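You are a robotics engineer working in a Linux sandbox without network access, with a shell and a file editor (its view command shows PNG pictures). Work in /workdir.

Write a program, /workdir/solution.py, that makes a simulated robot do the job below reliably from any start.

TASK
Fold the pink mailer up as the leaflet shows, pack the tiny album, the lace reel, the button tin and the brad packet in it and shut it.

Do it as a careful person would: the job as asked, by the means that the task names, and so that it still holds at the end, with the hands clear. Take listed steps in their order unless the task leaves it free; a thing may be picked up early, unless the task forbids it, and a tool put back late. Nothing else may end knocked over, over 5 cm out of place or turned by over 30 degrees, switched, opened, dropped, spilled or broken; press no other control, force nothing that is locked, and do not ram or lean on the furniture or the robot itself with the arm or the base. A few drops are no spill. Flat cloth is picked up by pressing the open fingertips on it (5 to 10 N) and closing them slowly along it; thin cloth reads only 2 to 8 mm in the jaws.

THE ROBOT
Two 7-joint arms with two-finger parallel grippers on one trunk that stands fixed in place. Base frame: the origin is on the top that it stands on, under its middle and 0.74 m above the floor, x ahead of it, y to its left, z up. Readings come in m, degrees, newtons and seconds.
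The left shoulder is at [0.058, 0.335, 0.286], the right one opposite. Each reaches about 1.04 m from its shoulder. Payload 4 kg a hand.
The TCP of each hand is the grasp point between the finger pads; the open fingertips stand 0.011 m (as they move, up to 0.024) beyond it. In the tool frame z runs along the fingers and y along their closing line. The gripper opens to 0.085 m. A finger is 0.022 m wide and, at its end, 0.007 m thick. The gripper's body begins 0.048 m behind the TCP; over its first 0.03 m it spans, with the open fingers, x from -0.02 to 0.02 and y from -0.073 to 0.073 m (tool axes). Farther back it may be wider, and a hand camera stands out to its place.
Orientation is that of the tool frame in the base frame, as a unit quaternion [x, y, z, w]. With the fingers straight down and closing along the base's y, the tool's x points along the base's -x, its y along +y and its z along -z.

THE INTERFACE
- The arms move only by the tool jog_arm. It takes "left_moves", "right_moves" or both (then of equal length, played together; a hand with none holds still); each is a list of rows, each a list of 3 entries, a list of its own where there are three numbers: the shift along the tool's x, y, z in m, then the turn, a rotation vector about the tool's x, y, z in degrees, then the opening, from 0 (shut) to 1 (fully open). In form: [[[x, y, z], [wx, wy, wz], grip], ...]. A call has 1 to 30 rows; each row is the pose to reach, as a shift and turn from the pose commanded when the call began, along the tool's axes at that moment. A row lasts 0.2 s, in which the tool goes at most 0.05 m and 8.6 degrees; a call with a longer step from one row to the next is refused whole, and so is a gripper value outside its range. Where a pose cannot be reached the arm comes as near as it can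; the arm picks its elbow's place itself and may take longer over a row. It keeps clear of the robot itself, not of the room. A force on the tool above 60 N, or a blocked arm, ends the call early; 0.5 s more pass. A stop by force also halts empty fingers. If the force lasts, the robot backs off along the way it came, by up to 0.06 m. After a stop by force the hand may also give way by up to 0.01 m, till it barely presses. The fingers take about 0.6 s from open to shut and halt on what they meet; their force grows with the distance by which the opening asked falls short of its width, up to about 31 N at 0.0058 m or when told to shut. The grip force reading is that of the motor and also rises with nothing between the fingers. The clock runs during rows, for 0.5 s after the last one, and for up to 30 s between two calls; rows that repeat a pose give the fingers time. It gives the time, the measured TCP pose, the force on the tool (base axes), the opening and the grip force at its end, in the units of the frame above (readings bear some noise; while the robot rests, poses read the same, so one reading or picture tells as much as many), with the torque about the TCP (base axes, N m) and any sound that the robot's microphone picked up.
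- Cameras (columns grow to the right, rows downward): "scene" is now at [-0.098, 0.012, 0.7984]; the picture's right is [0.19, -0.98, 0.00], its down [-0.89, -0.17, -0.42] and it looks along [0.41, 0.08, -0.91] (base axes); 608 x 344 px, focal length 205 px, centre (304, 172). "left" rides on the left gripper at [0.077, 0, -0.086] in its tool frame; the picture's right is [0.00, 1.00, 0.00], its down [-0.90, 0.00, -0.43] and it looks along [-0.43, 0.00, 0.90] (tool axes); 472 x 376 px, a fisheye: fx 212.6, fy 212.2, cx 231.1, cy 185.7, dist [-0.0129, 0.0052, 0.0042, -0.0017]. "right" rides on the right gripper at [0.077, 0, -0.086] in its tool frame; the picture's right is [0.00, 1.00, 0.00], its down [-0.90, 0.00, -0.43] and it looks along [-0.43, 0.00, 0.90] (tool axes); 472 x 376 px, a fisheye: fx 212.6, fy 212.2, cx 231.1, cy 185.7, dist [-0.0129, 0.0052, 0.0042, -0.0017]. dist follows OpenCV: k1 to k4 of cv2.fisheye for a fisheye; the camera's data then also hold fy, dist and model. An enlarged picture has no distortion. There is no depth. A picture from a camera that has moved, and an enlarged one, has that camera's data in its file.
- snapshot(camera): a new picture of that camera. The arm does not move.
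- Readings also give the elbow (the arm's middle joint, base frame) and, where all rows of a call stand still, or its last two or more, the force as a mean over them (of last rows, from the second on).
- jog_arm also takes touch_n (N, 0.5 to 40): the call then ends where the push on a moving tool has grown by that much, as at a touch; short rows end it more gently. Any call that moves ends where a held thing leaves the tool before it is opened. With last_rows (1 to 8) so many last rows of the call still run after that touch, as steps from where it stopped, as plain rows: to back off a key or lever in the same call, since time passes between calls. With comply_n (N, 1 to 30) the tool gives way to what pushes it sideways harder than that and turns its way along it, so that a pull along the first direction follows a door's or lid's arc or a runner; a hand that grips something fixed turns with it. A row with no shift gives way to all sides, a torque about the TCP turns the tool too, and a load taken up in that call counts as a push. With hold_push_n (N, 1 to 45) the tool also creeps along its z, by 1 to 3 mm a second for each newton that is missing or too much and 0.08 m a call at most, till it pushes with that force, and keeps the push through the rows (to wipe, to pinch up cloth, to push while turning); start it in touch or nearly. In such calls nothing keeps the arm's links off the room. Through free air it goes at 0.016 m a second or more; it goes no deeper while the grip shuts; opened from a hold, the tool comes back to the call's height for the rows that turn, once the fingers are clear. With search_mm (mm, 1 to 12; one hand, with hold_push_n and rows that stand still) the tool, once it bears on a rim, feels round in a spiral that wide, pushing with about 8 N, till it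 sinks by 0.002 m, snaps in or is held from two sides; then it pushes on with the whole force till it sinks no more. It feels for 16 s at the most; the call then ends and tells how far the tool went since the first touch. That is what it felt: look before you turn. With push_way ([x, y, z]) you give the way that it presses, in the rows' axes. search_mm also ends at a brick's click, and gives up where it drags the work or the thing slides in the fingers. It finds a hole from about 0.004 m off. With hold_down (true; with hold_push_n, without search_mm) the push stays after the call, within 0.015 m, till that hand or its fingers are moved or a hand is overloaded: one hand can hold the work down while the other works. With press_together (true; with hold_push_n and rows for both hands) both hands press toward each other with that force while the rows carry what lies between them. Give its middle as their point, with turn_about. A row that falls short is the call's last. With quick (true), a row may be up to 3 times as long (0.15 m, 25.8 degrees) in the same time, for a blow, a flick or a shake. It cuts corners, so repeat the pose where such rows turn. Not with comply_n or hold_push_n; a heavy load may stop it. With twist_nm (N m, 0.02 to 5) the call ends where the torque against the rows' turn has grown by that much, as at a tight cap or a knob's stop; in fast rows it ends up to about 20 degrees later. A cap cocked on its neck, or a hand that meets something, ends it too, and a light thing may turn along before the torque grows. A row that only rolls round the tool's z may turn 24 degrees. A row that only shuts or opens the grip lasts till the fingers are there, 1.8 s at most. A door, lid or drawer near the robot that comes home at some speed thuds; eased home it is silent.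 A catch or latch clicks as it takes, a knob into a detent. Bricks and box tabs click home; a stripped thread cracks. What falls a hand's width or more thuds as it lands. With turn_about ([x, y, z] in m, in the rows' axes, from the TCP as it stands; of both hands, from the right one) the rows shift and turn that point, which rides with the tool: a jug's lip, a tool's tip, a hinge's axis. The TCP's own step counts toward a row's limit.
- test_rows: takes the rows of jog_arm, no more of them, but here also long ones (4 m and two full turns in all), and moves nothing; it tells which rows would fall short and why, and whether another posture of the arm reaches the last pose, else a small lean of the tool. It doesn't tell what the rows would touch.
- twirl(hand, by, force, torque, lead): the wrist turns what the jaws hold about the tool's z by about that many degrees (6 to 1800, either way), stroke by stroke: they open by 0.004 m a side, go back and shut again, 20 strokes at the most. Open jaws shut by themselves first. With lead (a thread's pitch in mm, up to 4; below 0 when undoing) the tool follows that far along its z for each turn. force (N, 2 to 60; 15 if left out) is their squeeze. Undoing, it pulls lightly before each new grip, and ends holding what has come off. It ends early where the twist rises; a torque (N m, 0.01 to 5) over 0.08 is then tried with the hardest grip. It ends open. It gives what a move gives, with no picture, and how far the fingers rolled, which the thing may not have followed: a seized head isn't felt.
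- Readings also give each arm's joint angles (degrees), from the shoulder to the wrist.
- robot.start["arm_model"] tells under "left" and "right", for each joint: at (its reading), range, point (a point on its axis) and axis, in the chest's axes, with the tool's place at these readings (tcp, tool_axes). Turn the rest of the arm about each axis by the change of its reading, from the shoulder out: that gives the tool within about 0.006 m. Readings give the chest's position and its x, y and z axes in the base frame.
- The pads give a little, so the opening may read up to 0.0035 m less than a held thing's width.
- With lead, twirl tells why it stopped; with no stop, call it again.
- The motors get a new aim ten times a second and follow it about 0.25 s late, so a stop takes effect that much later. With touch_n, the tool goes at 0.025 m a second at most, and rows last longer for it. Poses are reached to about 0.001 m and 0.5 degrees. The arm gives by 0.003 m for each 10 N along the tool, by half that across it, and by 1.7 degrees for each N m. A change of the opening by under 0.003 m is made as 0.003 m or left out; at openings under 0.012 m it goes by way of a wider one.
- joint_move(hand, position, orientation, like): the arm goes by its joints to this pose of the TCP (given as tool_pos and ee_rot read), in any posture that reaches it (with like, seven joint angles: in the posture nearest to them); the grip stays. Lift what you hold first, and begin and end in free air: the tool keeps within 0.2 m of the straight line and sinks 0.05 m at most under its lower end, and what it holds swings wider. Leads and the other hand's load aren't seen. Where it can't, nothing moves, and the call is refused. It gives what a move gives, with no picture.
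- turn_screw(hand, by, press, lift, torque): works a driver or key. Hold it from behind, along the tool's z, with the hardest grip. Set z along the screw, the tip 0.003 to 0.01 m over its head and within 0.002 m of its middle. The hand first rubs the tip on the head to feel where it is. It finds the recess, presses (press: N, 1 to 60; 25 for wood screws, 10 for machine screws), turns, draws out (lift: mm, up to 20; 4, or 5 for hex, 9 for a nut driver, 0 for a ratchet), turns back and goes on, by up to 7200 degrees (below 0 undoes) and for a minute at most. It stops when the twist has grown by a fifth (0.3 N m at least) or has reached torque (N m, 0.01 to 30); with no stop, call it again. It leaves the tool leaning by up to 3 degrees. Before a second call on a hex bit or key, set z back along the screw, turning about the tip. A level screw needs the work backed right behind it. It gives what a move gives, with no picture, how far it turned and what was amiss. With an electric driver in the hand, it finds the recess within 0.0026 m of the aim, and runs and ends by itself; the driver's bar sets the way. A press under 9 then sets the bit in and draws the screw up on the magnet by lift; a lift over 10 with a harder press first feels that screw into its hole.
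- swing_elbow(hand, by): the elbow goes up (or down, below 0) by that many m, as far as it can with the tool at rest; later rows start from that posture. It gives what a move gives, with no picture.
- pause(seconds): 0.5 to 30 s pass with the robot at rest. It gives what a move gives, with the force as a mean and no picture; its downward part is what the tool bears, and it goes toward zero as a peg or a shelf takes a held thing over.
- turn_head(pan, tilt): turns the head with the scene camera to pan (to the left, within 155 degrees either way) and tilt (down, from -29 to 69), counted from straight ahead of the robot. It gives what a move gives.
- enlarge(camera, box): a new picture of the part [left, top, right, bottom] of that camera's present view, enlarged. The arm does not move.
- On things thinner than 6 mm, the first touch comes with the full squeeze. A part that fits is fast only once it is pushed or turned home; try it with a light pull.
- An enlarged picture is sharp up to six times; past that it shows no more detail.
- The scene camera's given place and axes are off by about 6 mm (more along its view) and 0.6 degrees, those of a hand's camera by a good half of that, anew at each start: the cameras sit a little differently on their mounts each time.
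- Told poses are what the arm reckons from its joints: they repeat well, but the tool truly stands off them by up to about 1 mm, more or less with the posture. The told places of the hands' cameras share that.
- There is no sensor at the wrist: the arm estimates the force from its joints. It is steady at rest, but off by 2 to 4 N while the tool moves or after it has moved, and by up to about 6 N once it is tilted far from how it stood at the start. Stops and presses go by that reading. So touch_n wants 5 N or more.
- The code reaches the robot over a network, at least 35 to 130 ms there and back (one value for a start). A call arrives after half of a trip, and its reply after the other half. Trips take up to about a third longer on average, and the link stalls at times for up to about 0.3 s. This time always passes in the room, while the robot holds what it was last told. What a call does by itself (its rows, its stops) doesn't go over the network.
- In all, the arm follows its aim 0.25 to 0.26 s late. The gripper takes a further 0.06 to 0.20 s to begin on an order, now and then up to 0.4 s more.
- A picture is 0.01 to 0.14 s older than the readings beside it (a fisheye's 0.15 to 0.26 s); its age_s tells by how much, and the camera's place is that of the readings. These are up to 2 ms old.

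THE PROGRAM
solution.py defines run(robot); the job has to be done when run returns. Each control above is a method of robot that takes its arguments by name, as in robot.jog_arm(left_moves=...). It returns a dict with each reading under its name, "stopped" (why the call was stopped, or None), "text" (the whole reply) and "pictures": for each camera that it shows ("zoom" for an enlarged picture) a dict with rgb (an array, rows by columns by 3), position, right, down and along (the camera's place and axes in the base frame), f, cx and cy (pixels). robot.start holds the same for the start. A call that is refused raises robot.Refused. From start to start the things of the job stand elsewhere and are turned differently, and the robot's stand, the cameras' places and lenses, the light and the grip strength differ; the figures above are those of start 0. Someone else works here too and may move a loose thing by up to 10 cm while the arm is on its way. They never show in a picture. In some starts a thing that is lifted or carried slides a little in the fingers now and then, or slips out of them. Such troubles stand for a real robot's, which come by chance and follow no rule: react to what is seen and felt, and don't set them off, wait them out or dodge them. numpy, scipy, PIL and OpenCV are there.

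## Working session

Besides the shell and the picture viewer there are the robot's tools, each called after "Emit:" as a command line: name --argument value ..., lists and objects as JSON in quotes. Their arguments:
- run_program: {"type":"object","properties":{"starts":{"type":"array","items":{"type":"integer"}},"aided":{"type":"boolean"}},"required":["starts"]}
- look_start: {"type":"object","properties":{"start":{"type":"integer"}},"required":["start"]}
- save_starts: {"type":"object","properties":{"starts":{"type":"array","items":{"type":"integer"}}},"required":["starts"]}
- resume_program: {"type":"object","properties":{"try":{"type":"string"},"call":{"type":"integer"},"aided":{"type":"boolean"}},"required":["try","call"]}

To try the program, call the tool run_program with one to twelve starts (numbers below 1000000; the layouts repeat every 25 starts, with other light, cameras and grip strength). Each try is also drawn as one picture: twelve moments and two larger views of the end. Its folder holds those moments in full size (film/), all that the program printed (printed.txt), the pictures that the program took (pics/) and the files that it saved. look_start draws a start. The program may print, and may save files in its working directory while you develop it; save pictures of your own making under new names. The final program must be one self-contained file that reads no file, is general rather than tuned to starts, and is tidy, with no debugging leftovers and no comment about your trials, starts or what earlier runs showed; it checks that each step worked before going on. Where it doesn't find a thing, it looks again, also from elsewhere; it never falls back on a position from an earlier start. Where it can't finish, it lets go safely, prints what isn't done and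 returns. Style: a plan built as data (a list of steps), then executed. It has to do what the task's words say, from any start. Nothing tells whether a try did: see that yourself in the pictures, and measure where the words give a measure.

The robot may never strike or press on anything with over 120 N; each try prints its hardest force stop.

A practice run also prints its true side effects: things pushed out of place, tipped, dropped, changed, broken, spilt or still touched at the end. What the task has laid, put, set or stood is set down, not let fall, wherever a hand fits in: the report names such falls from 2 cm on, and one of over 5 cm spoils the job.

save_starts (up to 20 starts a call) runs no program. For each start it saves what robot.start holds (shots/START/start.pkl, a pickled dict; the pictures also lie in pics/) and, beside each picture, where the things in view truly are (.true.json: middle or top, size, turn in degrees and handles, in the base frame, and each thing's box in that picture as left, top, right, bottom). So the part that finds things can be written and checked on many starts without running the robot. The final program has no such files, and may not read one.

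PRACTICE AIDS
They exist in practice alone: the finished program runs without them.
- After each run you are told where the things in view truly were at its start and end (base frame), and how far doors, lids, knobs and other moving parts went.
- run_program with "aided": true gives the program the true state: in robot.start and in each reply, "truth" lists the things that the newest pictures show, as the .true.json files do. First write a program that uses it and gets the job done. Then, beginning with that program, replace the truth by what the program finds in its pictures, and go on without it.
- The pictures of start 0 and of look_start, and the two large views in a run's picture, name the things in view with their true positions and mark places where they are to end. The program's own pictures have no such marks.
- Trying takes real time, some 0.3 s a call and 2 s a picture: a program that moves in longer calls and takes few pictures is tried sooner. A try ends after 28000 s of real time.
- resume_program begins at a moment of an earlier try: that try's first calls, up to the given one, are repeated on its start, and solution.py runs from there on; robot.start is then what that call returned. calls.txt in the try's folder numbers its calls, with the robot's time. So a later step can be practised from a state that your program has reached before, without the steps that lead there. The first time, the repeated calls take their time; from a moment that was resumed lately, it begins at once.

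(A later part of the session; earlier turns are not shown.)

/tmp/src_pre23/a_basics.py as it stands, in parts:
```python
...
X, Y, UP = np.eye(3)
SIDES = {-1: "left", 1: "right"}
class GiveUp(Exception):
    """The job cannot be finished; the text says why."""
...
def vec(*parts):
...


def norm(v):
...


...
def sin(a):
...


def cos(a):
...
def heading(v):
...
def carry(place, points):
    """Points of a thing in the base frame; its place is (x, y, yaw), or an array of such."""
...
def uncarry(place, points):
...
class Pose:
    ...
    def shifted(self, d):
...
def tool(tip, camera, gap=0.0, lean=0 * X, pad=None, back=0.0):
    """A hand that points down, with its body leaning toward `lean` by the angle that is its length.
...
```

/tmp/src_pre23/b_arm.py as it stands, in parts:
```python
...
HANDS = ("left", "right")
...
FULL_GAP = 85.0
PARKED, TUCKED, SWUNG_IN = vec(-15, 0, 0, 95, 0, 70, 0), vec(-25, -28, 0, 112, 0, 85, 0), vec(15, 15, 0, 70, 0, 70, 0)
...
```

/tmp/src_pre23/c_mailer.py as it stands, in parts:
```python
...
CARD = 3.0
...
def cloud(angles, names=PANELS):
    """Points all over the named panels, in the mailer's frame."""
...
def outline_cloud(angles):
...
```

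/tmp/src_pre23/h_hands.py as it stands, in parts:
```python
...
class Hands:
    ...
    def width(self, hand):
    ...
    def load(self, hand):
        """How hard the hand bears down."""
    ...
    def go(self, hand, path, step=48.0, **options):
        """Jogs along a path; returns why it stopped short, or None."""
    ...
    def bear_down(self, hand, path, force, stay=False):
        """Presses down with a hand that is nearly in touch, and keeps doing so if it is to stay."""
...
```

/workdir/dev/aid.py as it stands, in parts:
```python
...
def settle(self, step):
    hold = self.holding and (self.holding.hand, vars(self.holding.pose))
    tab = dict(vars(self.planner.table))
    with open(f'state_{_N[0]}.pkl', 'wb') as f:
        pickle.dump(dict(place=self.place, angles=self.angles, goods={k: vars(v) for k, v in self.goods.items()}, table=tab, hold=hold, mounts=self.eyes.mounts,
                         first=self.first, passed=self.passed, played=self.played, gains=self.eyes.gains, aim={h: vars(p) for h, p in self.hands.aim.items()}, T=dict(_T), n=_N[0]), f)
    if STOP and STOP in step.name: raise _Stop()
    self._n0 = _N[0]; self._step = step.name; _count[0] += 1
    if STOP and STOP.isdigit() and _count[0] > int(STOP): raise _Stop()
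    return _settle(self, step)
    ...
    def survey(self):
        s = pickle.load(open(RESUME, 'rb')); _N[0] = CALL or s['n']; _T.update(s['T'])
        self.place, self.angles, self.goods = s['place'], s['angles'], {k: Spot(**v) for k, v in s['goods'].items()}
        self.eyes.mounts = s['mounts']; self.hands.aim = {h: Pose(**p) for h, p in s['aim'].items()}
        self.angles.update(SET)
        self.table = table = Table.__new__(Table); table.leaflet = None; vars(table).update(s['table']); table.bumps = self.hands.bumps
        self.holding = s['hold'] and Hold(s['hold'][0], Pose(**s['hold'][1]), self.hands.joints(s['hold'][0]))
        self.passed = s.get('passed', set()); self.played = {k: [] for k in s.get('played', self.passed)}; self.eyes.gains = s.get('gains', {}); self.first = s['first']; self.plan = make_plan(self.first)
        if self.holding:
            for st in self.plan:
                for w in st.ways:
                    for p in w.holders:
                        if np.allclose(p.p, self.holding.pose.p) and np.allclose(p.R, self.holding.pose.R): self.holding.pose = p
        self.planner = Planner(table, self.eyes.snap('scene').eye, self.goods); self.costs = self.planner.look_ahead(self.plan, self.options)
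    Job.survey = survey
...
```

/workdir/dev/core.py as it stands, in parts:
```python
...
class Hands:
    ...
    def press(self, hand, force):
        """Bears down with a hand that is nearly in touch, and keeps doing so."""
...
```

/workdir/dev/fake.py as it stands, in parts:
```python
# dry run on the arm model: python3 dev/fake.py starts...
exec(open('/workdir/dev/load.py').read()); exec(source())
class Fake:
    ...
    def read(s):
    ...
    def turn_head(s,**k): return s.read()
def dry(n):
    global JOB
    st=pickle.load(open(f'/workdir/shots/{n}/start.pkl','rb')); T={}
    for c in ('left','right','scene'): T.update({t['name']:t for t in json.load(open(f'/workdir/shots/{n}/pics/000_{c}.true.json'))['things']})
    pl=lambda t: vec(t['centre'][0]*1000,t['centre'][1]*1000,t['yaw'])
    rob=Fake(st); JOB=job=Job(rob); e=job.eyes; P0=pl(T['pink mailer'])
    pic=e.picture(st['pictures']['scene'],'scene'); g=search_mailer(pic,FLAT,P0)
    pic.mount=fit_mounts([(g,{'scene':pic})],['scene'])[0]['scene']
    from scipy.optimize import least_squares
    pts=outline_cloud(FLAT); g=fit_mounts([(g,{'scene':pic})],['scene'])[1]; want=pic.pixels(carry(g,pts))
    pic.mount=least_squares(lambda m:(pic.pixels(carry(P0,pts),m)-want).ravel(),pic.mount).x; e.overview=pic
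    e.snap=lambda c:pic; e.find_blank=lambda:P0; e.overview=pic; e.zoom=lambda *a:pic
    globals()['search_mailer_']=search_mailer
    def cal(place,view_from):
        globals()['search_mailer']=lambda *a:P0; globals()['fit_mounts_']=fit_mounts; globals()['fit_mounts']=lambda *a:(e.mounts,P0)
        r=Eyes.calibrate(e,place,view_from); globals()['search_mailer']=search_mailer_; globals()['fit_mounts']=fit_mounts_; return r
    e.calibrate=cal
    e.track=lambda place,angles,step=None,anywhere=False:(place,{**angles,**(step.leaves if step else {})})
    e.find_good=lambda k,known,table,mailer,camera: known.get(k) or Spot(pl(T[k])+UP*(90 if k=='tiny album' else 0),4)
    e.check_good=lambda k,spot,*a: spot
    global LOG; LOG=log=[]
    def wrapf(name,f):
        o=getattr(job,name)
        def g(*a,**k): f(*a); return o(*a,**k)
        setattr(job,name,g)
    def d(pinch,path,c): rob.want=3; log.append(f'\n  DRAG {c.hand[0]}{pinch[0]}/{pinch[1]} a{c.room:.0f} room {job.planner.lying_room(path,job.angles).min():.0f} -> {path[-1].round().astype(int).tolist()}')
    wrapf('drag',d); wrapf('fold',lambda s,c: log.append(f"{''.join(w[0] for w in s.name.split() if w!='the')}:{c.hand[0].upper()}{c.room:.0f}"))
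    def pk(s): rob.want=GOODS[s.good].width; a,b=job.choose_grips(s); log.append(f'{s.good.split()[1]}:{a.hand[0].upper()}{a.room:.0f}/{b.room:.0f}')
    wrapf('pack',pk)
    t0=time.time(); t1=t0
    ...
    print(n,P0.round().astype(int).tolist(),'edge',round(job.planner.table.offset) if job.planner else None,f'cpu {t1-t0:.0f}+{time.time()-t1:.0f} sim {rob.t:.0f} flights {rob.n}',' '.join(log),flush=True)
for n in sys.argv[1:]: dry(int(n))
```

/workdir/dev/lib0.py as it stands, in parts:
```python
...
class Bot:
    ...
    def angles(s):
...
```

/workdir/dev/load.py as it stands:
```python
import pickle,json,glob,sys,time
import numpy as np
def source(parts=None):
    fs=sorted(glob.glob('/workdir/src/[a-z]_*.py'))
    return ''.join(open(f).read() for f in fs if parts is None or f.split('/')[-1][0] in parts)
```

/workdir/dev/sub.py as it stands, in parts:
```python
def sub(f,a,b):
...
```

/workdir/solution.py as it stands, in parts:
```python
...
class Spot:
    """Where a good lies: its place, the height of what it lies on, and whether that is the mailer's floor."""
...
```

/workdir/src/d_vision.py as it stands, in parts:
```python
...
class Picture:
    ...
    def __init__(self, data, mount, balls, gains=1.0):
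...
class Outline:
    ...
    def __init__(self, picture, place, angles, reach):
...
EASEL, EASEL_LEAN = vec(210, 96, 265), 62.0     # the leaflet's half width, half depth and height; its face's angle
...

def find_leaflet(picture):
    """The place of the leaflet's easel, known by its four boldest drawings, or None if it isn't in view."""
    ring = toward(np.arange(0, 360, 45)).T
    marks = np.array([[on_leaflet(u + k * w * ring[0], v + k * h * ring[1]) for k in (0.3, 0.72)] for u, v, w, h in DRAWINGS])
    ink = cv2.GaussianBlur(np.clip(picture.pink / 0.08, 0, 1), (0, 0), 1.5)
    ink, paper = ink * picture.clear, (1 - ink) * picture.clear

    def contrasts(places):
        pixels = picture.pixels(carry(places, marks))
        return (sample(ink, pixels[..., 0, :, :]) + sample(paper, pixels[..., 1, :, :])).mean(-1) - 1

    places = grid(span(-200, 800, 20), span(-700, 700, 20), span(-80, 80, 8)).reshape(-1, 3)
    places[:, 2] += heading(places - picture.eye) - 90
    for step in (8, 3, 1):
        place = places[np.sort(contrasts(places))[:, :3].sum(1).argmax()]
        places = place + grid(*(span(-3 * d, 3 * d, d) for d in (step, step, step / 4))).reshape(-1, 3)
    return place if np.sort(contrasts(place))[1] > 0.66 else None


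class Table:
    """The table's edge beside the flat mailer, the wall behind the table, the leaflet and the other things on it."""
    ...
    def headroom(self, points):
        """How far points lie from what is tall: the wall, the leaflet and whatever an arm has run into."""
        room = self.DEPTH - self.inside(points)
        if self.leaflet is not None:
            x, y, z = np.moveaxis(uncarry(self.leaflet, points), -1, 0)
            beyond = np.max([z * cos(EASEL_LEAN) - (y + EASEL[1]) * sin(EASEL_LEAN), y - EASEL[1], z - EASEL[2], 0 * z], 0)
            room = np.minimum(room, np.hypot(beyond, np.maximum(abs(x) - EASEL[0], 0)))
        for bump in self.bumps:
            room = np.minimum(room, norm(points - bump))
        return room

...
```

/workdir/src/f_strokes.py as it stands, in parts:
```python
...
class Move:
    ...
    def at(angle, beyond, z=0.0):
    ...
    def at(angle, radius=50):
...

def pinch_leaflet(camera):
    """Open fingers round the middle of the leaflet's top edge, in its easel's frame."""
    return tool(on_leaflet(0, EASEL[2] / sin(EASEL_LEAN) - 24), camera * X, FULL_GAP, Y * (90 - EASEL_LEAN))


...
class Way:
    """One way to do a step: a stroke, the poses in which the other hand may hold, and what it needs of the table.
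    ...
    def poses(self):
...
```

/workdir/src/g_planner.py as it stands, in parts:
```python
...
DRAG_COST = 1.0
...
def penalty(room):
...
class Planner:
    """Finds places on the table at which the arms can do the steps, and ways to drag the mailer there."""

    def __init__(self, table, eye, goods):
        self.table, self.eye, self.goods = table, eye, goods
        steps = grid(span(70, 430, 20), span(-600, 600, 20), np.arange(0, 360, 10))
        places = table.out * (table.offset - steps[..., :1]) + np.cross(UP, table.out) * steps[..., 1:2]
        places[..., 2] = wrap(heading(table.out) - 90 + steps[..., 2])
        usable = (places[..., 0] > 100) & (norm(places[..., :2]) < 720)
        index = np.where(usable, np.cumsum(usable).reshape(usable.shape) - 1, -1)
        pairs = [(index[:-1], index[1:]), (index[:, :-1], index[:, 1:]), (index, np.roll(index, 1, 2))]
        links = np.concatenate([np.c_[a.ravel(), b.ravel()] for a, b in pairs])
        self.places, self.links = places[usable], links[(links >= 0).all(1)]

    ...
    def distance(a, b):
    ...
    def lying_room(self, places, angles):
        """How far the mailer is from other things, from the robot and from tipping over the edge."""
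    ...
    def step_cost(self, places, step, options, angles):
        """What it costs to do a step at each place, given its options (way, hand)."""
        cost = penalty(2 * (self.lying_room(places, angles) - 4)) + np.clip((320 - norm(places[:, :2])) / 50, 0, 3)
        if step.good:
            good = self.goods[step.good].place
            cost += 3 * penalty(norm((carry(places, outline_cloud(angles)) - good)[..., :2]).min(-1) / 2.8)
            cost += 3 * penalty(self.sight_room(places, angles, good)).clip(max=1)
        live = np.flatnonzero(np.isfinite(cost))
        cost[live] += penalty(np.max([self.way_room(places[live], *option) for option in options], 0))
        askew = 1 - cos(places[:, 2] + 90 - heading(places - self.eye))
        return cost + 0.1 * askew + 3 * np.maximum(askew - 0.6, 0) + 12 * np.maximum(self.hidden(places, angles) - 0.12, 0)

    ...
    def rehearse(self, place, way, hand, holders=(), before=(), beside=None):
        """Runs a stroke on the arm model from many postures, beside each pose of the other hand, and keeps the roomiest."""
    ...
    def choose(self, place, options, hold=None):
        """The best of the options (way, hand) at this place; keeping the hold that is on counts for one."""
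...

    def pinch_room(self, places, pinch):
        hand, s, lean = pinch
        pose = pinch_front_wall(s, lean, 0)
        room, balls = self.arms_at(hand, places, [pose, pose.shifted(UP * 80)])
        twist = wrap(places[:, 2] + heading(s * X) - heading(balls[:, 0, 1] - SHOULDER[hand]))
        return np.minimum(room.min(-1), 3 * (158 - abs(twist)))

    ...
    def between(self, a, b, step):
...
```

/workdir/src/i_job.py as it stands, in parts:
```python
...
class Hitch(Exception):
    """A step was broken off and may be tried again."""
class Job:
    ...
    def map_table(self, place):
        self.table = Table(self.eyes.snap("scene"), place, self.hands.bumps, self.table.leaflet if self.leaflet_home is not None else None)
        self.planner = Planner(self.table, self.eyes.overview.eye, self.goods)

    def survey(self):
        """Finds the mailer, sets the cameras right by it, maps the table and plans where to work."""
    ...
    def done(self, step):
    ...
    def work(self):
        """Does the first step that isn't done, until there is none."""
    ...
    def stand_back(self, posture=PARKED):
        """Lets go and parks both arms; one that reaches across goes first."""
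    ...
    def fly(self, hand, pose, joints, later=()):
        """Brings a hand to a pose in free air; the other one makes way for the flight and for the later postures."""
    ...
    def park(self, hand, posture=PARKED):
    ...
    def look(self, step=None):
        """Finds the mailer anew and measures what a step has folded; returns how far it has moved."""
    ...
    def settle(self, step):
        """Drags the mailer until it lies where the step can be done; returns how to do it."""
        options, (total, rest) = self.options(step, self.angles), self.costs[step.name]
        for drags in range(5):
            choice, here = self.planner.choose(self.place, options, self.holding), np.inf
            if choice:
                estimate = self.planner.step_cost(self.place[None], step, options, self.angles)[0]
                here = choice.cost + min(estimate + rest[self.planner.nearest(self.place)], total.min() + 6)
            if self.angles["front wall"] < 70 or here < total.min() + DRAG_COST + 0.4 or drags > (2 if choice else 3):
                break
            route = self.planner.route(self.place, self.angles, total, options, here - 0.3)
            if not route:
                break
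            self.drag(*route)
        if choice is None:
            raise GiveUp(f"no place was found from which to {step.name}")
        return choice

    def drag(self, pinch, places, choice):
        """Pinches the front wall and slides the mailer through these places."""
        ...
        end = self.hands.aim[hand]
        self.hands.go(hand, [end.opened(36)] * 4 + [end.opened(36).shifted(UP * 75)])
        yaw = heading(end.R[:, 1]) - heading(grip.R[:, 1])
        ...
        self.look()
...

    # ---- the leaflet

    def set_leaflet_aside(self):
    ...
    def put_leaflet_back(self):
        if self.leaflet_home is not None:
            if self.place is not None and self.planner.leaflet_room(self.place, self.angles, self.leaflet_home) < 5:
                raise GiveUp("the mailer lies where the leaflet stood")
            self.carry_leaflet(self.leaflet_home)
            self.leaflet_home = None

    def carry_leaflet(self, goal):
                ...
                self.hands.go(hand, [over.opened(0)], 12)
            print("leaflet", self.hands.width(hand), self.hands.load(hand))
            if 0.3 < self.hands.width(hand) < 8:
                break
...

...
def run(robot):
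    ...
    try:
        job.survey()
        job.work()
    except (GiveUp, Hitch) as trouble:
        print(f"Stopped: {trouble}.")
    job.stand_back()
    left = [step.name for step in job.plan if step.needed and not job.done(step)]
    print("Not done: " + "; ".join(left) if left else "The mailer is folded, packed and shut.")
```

```bash
cd /workdir/src; python3 - <<'E'
exec(open('/workdir/dev/sub.py').read())
sub('i_job.py','''            print("leaflet", self.hands.width(hand), self.hands.load(hand))
            if 0.3''','''            if 0.3''')
sub('i_job.py','''        print("leaflet", self.hands.width(hand), self.hands.load(hand))
''','')
sub('f_strokes.py','''def pinch_leaflet(camera):''','''def press_floor(camera):
    """Open fingertips just over the floor, to slide the mailer while it has no wall to be taken by."""
    return tool(vec(0, 20, CARD + 1), camera * Y, FULL_GAP)


def pinch_leaflet(camera):''')
sub('g_planner.py','''    def pinch_room(self, places, pinch):''','''    def slide(self, place, angles, step, options):
        """For a mailer that is still flat: the rehearsal of sliding it to a place nearby where the step can be done, or None."""
        def way(press, places):
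            return Way([Move([press.at(place).shifted(UP * 75), *map(press.at, places), press.at(places[-1]).shifted(UP * 75)])])

        near = self.places[self.distance(self.places, place) < 150]
        for goal in near[np.argsort(self.step_cost(near, step, options, angles) + self.distance(near, place) / 100)[:12]]:
            choice, places = self.choose(goal, options), self.between(place, goal, 10)
            if choice and choice.room > 12 and self.lying_room(places, angles).min() > 8:
                slides = [self.rehearse(0 * X, way(press_floor(c), places), hand) for hand in HANDS for c in SIDES]
                if max(slide.room for slide in slides) > 5:
                    return max(slides, key=lambda slide: slide.room)
        return None

    def pinch_room(self, places, pinch):''')
sub('i_job.py','''            if self.angles["front wall"] < 70 or here < total.min() + DRAG_COST + 0.4 or drags > (2 if choice else 3):
                break
            route = self.planner.route(self.place, self.angles, total, options, here - 0.3)
            if not route:
                break
            self.drag(*route)
''','''            if here < total.min() + DRAG_COST + 0.4 or drags > (2 if choice else 3):
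                break
            if self.angles["front wall"] >= 70 and (route := self.planner.route(self.place, self.angles, total, options, here - 0.3)):
                self.drag(*route)
            elif self.angles["front wall"] < 70 and not choice and (slide := self.planner.slide(self.place, self.angles, step, options)):
                self.slide(slide)
            else:
                break
''')
sub('i_job.py','''    # ---- the leaflet
''','''    def slide(self, choice):
        """Presses on the mailer's floor and slides it along the table."""
        hand, (over, *path, end) = choice.hand, choice.way.poses
        self.stand_back(TUCKED)
        self.fly(hand, over, choice.joints, choice.track)
        if self.look() > 25:
            raise Hitch("the mailer has been moved")
        self.hands.go(hand, [path[0].shifted(UP * 12), path[0]])
        self.hands.bear_down(hand, path[:1] * 4 + path, 12)
        self.hands.go(hand, [end])
        self.park(hand)
        self.look()

    # ---- the leaflet
''')
E
cd ..; python3 - <<'E'
s=open('dev/fake.py').read()
s=s.replace('''def dry(n):
    global JOB
''','''def dry(n):
    global JOB
    S=None
    if not n.isdigit(): S=pickle.load(open(glob.glob(f'/workdir/runs/{n}*/state_109.pkl')[0],'rb')); n=23
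''').replace("for n in sys.argv[1:]: dry(int(n))","for n in sys.argv[1:]: dry(n)")
s=s.replace('''    global LOG; LOG=log=[]
''','''    if S:
        P0=S['place']; table=Table.__new__(Table); vars(table).update(S['table']); table.bumps=job.hands.bumps
        def mt(place): job.table=table; job.planner=Planner(table,e.overview.eye,job.goods)
        job.map_table=mt; job.leaflet_home=vec(225,-35,-99.6)
        e.find_good=lambda k,known,table,mailer,camera: known.get(k) or Spot(**S['goods'][k])
    _slide=job.slide
    def sl(c):
        _slide(c); a,b=c.way.poses[1],c.way.poses[-2]; yaw=job.place[2]+heading(b.R[:,1])-heading(a.R[:,1])
        job.place=(b.p-carry(UP*yaw,uncarry(job.place,a.p)))*vec(1,1,0)+UP*yaw; log.append(f'SLIDE {c.hand}{c.room:.0f} {job.place.round()}')
    job.slide=sl
    global LOG; LOG=log=[]
''')
open('dev/fake.py','w').write(s)
E
time python3 dev/fake.py 110
```

```text
Traceback (most recent call last):
  File "/workdir/dev/fake.py", line 73, in <module>
    for n in sys.argv[1:]: dry(n)
                           ~~~^^^
  File "/workdir/dev/fake.py", line 32, in dry
    st=pickle.load(open(f'/workdir/shots/{n}/start.pkl','rb')); T={}
                   ~~~~^^^^^^^^^^^^^^^^^^^^^^^^^^^^^^^^^^^^^^
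FileNotFoundError: [Errno 2] No such file or directory: '/workdir/shots/110/start.pkl'

real	0m0.405s
user	0m0.552s
sys	0m0.036s
```

```bash
cd /workdir; time python3 dev/fake.py 110_
```

```text
   !! fly left self 42 other 283 box -24 [-11.  31. -57. 131.  63.  -6.  71.] rlsi:L30 ['fly']
23 [192, -170, -22] edge 391 cpu 8+37 sim 758 flights 156 SLIDE left99 [ 239. -202.  -20.] hfwu:R16 ffw:R65 
  DRAG l-1/0 a17 room 18 -> [179, -262, 130] lbw:R24 fbw:R1 
  DRAG r-1/22 a19 room 16 -> [398, -323, -80] flbei:L48 flfei:L39 frbei:R48 
  DRAG r1/0 a27 room 25 -> [458, -323, -60] frfei:R43 hliwu:L122 
  DRAG r1/0 a27 room 25 -> [398, -323, -80] rlsi:L30 
  DRAG r-1/0 a19 room 20 -> [360, 37, -90] hriwu:R40 rrsi:R24 
  DRAG l-1/0 a63 room 35 -> [299, -283, -120] album:L31/115 reel:L74/132 tin:L14/25 packet:L100/119 bt:R51 flwi:L26 
  DRAG r-1/22 a56 room 27 -> [478, -323, -100] frwi:R30 sl:R29
real	0m46.095s
user	0m43.920s
sys	0m2.252s
```

```bash
cd /workdir/src; python3 - <<'E'
exec(open('/workdir/dev/sub.py').read())
sub('d_vision.py','''def find_leaflet(picture):''','''def easel_room(place, points):
    """How far points lie from the leaflet's easel, if it stands at this place."""
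    x, y, z = np.moveaxis(uncarry(place, points), -1, 0)
    beyond = np.max([z * cos(EASEL_LEAN) - (y + EASEL[1]) * sin(EASEL_LEAN), y - EASEL[1], z - EASEL[2], 0 * z], 0)
    return np.hypot(beyond, np.maximum(abs(x) - EASEL[0], 0))


def find_leaflet(picture):''')
sub('d_vision.py','''            x, y, z = np.moveaxis(uncarry(self.leaflet, points), -1, 0)
            beyond = np.max([z * cos(EASEL_LEAN) - (y + EASEL[1]) * sin(EASEL_LEAN), y - EASEL[1], z - EASEL[2], 0 * z], 0)
            room = np.minimum(room, np.hypot(beyond, np.maximum(abs(x) - EASEL[0], 0)))
''','''            room = np.minimum(room, easel_room(self.leaflet, points))
''')
sub('g_planner.py','''    def __init__(self, table, eye, goods):
        self.table, self.eye, self.goods = table, eye, goods
''','''    def __init__(self, table, eye, goods, leaflet_home):
        self.table, self.eye, self.goods, self.leaflet_home = table, eye, goods, leaflet_home
''')
sub('g_planner.py','''        cost = penalty(2 * (self.lying_room(places, angles) - 4)) + np.clip((320 - norm(places[:, :2])) / 50, 0, 3)
''','''        begun = {panel: a + (step.leaves.get(panel, a) - a) / 4 for panel, a in angles.items()}
        room = np.minimum(self.lying_room(places, angles), self.lying_room(places, begun))
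        cost = penalty(2 * (room - 4)) + np.clip((320 - norm(places[:, :2])) / 50, 0, 3)
        if "lid" in step.least and self.leaflet_home is not None:
            cost += penalty(easel_room(self.leaflet_home, carry(places, outline_cloud(angles))).min(-1) - 20)
''')
sub('i_job.py','''        self.planner = Planner(self.table, self.eyes.overview.eye, self.goods)''','''        self.planner = Planner(self.table, self.eyes.overview.eye, self.goods, self.leaflet_home)''')
sub('i_job.py','''        if self.leaflet_home is not None:
            if self.place is not None and self.planner.leaflet_room(self.place, self.angles, self.leaflet_home) < 5:
                raise GiveUp("the mailer lies where the leaflet stood")
            self.carry_leaflet(self.leaflet_home)
            self.leaflet_home = None
''','''        if self.leaflet_home is None:
            return
        points = cloud(self.angles)
        if self.place is not None and easel_room(self.leaflet_home, carry(self.place, points[points[:, 2] > 8])).min(initial=99) < 10:
            raise GiveUp("the mailer lies where the leaflet stood")
        self.carry_leaflet(self.leaflet_home)
        self.leaflet_home = None
''')
sub('i_job.py','''    try:
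        job.survey()
        job.work()
    except (GiveUp, Hitch) as trouble:
        print(f"Stopped: {trouble}.")
    job.stand_back()
    left = [step.name for step in job.plan if step.needed and not job.done(step)]
''','''    for stages in ((job.survey, job.work), (job.put_leaflet_back,), (job.stand_back,)):
        try:
            for stage in stages:
                stage()
        except (GiveUp, Hitch, robot.Refused) as trouble:
            print(f"Stopped: {trouble}.")
    left = [step.name for step in job.plan if step.needed and not job.done(step)]
    left += ["put the leaflet back"] * (job.leaflet_home is not None)
''')
E
cd ..; sed -i 's/Planner(table,e.overview.eye,job.goods)/Planner(table,e.overview.eye,job.goods,job.leaflet_home)/' dev/fake.py
sed -i "s/Planner(table, self.eyes.snap('scene').eye, self.goods)/Planner(table, self.eyes.snap('scene').eye, self.goods, self.leaflet_home)/; s/first=self.first, passed/home=self.leaflet_home, first=self.first, passed/; s/        self.angles.update(SET)/        self.angles.update(SET); self.leaflet_home = s.get('home', vec(225, -35, -99.6) if '110_' in RESUME else None)/" dev/aid.py
time python3 dev/fake.py 110_
```

```text
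   !! fly left self 42 other 283 box -24 [-11.  31. -57. 131.  63.  -6.  71.] rlsi:L30 ['fly']
23 [192, -170, -22] edge 391 cpu 11+36 sim 768 flights 164 SLIDE left99 [ 239. -162.  -20.] hfwu:R14 ffw:R57 
  DRAG l-1/0 a24 room 5 -> [299, -303, -110] lbw:R44 
  DRAG l-1/0 a23 room 25 -> [258, -322, -120] fbw:R19 
  DRAG l1/-22 a31 room 16 -> [398, -323, -80] flbei:L48 flfei:L39 frbei:R48 
  DRAG r1/0 a27 room 25 -> [458, -323, -60] frfei:R43 hliwu:L122 
  DRAG r1/0 a27 room 25 -> [398, -323, -80] rlsi:L30 
  DRAG r-1/0 a19 room 20 -> [360, 37, -90] hriwu:R40 rrsi:R24 
  DRAG l-1/0 a63 room 35 -> [299, -283, -120] album:L31/115 reel:L74/132 tin:L14/25 packet:L100/119 bt:R51 flwi:L26 
  DRAG r-1/22 a56 room 27 -> [478, -323, -100] frwi:R30 sl:R29
real	0m47.698s
user	0m45.114s
sys	0m2.737s
```

```bash
cd /workdir; python3 dev/build.py vision; (bash dev/dryall.sh > /tmp/dry.txt 2>&1 &)
```

```text
2369 lines
```

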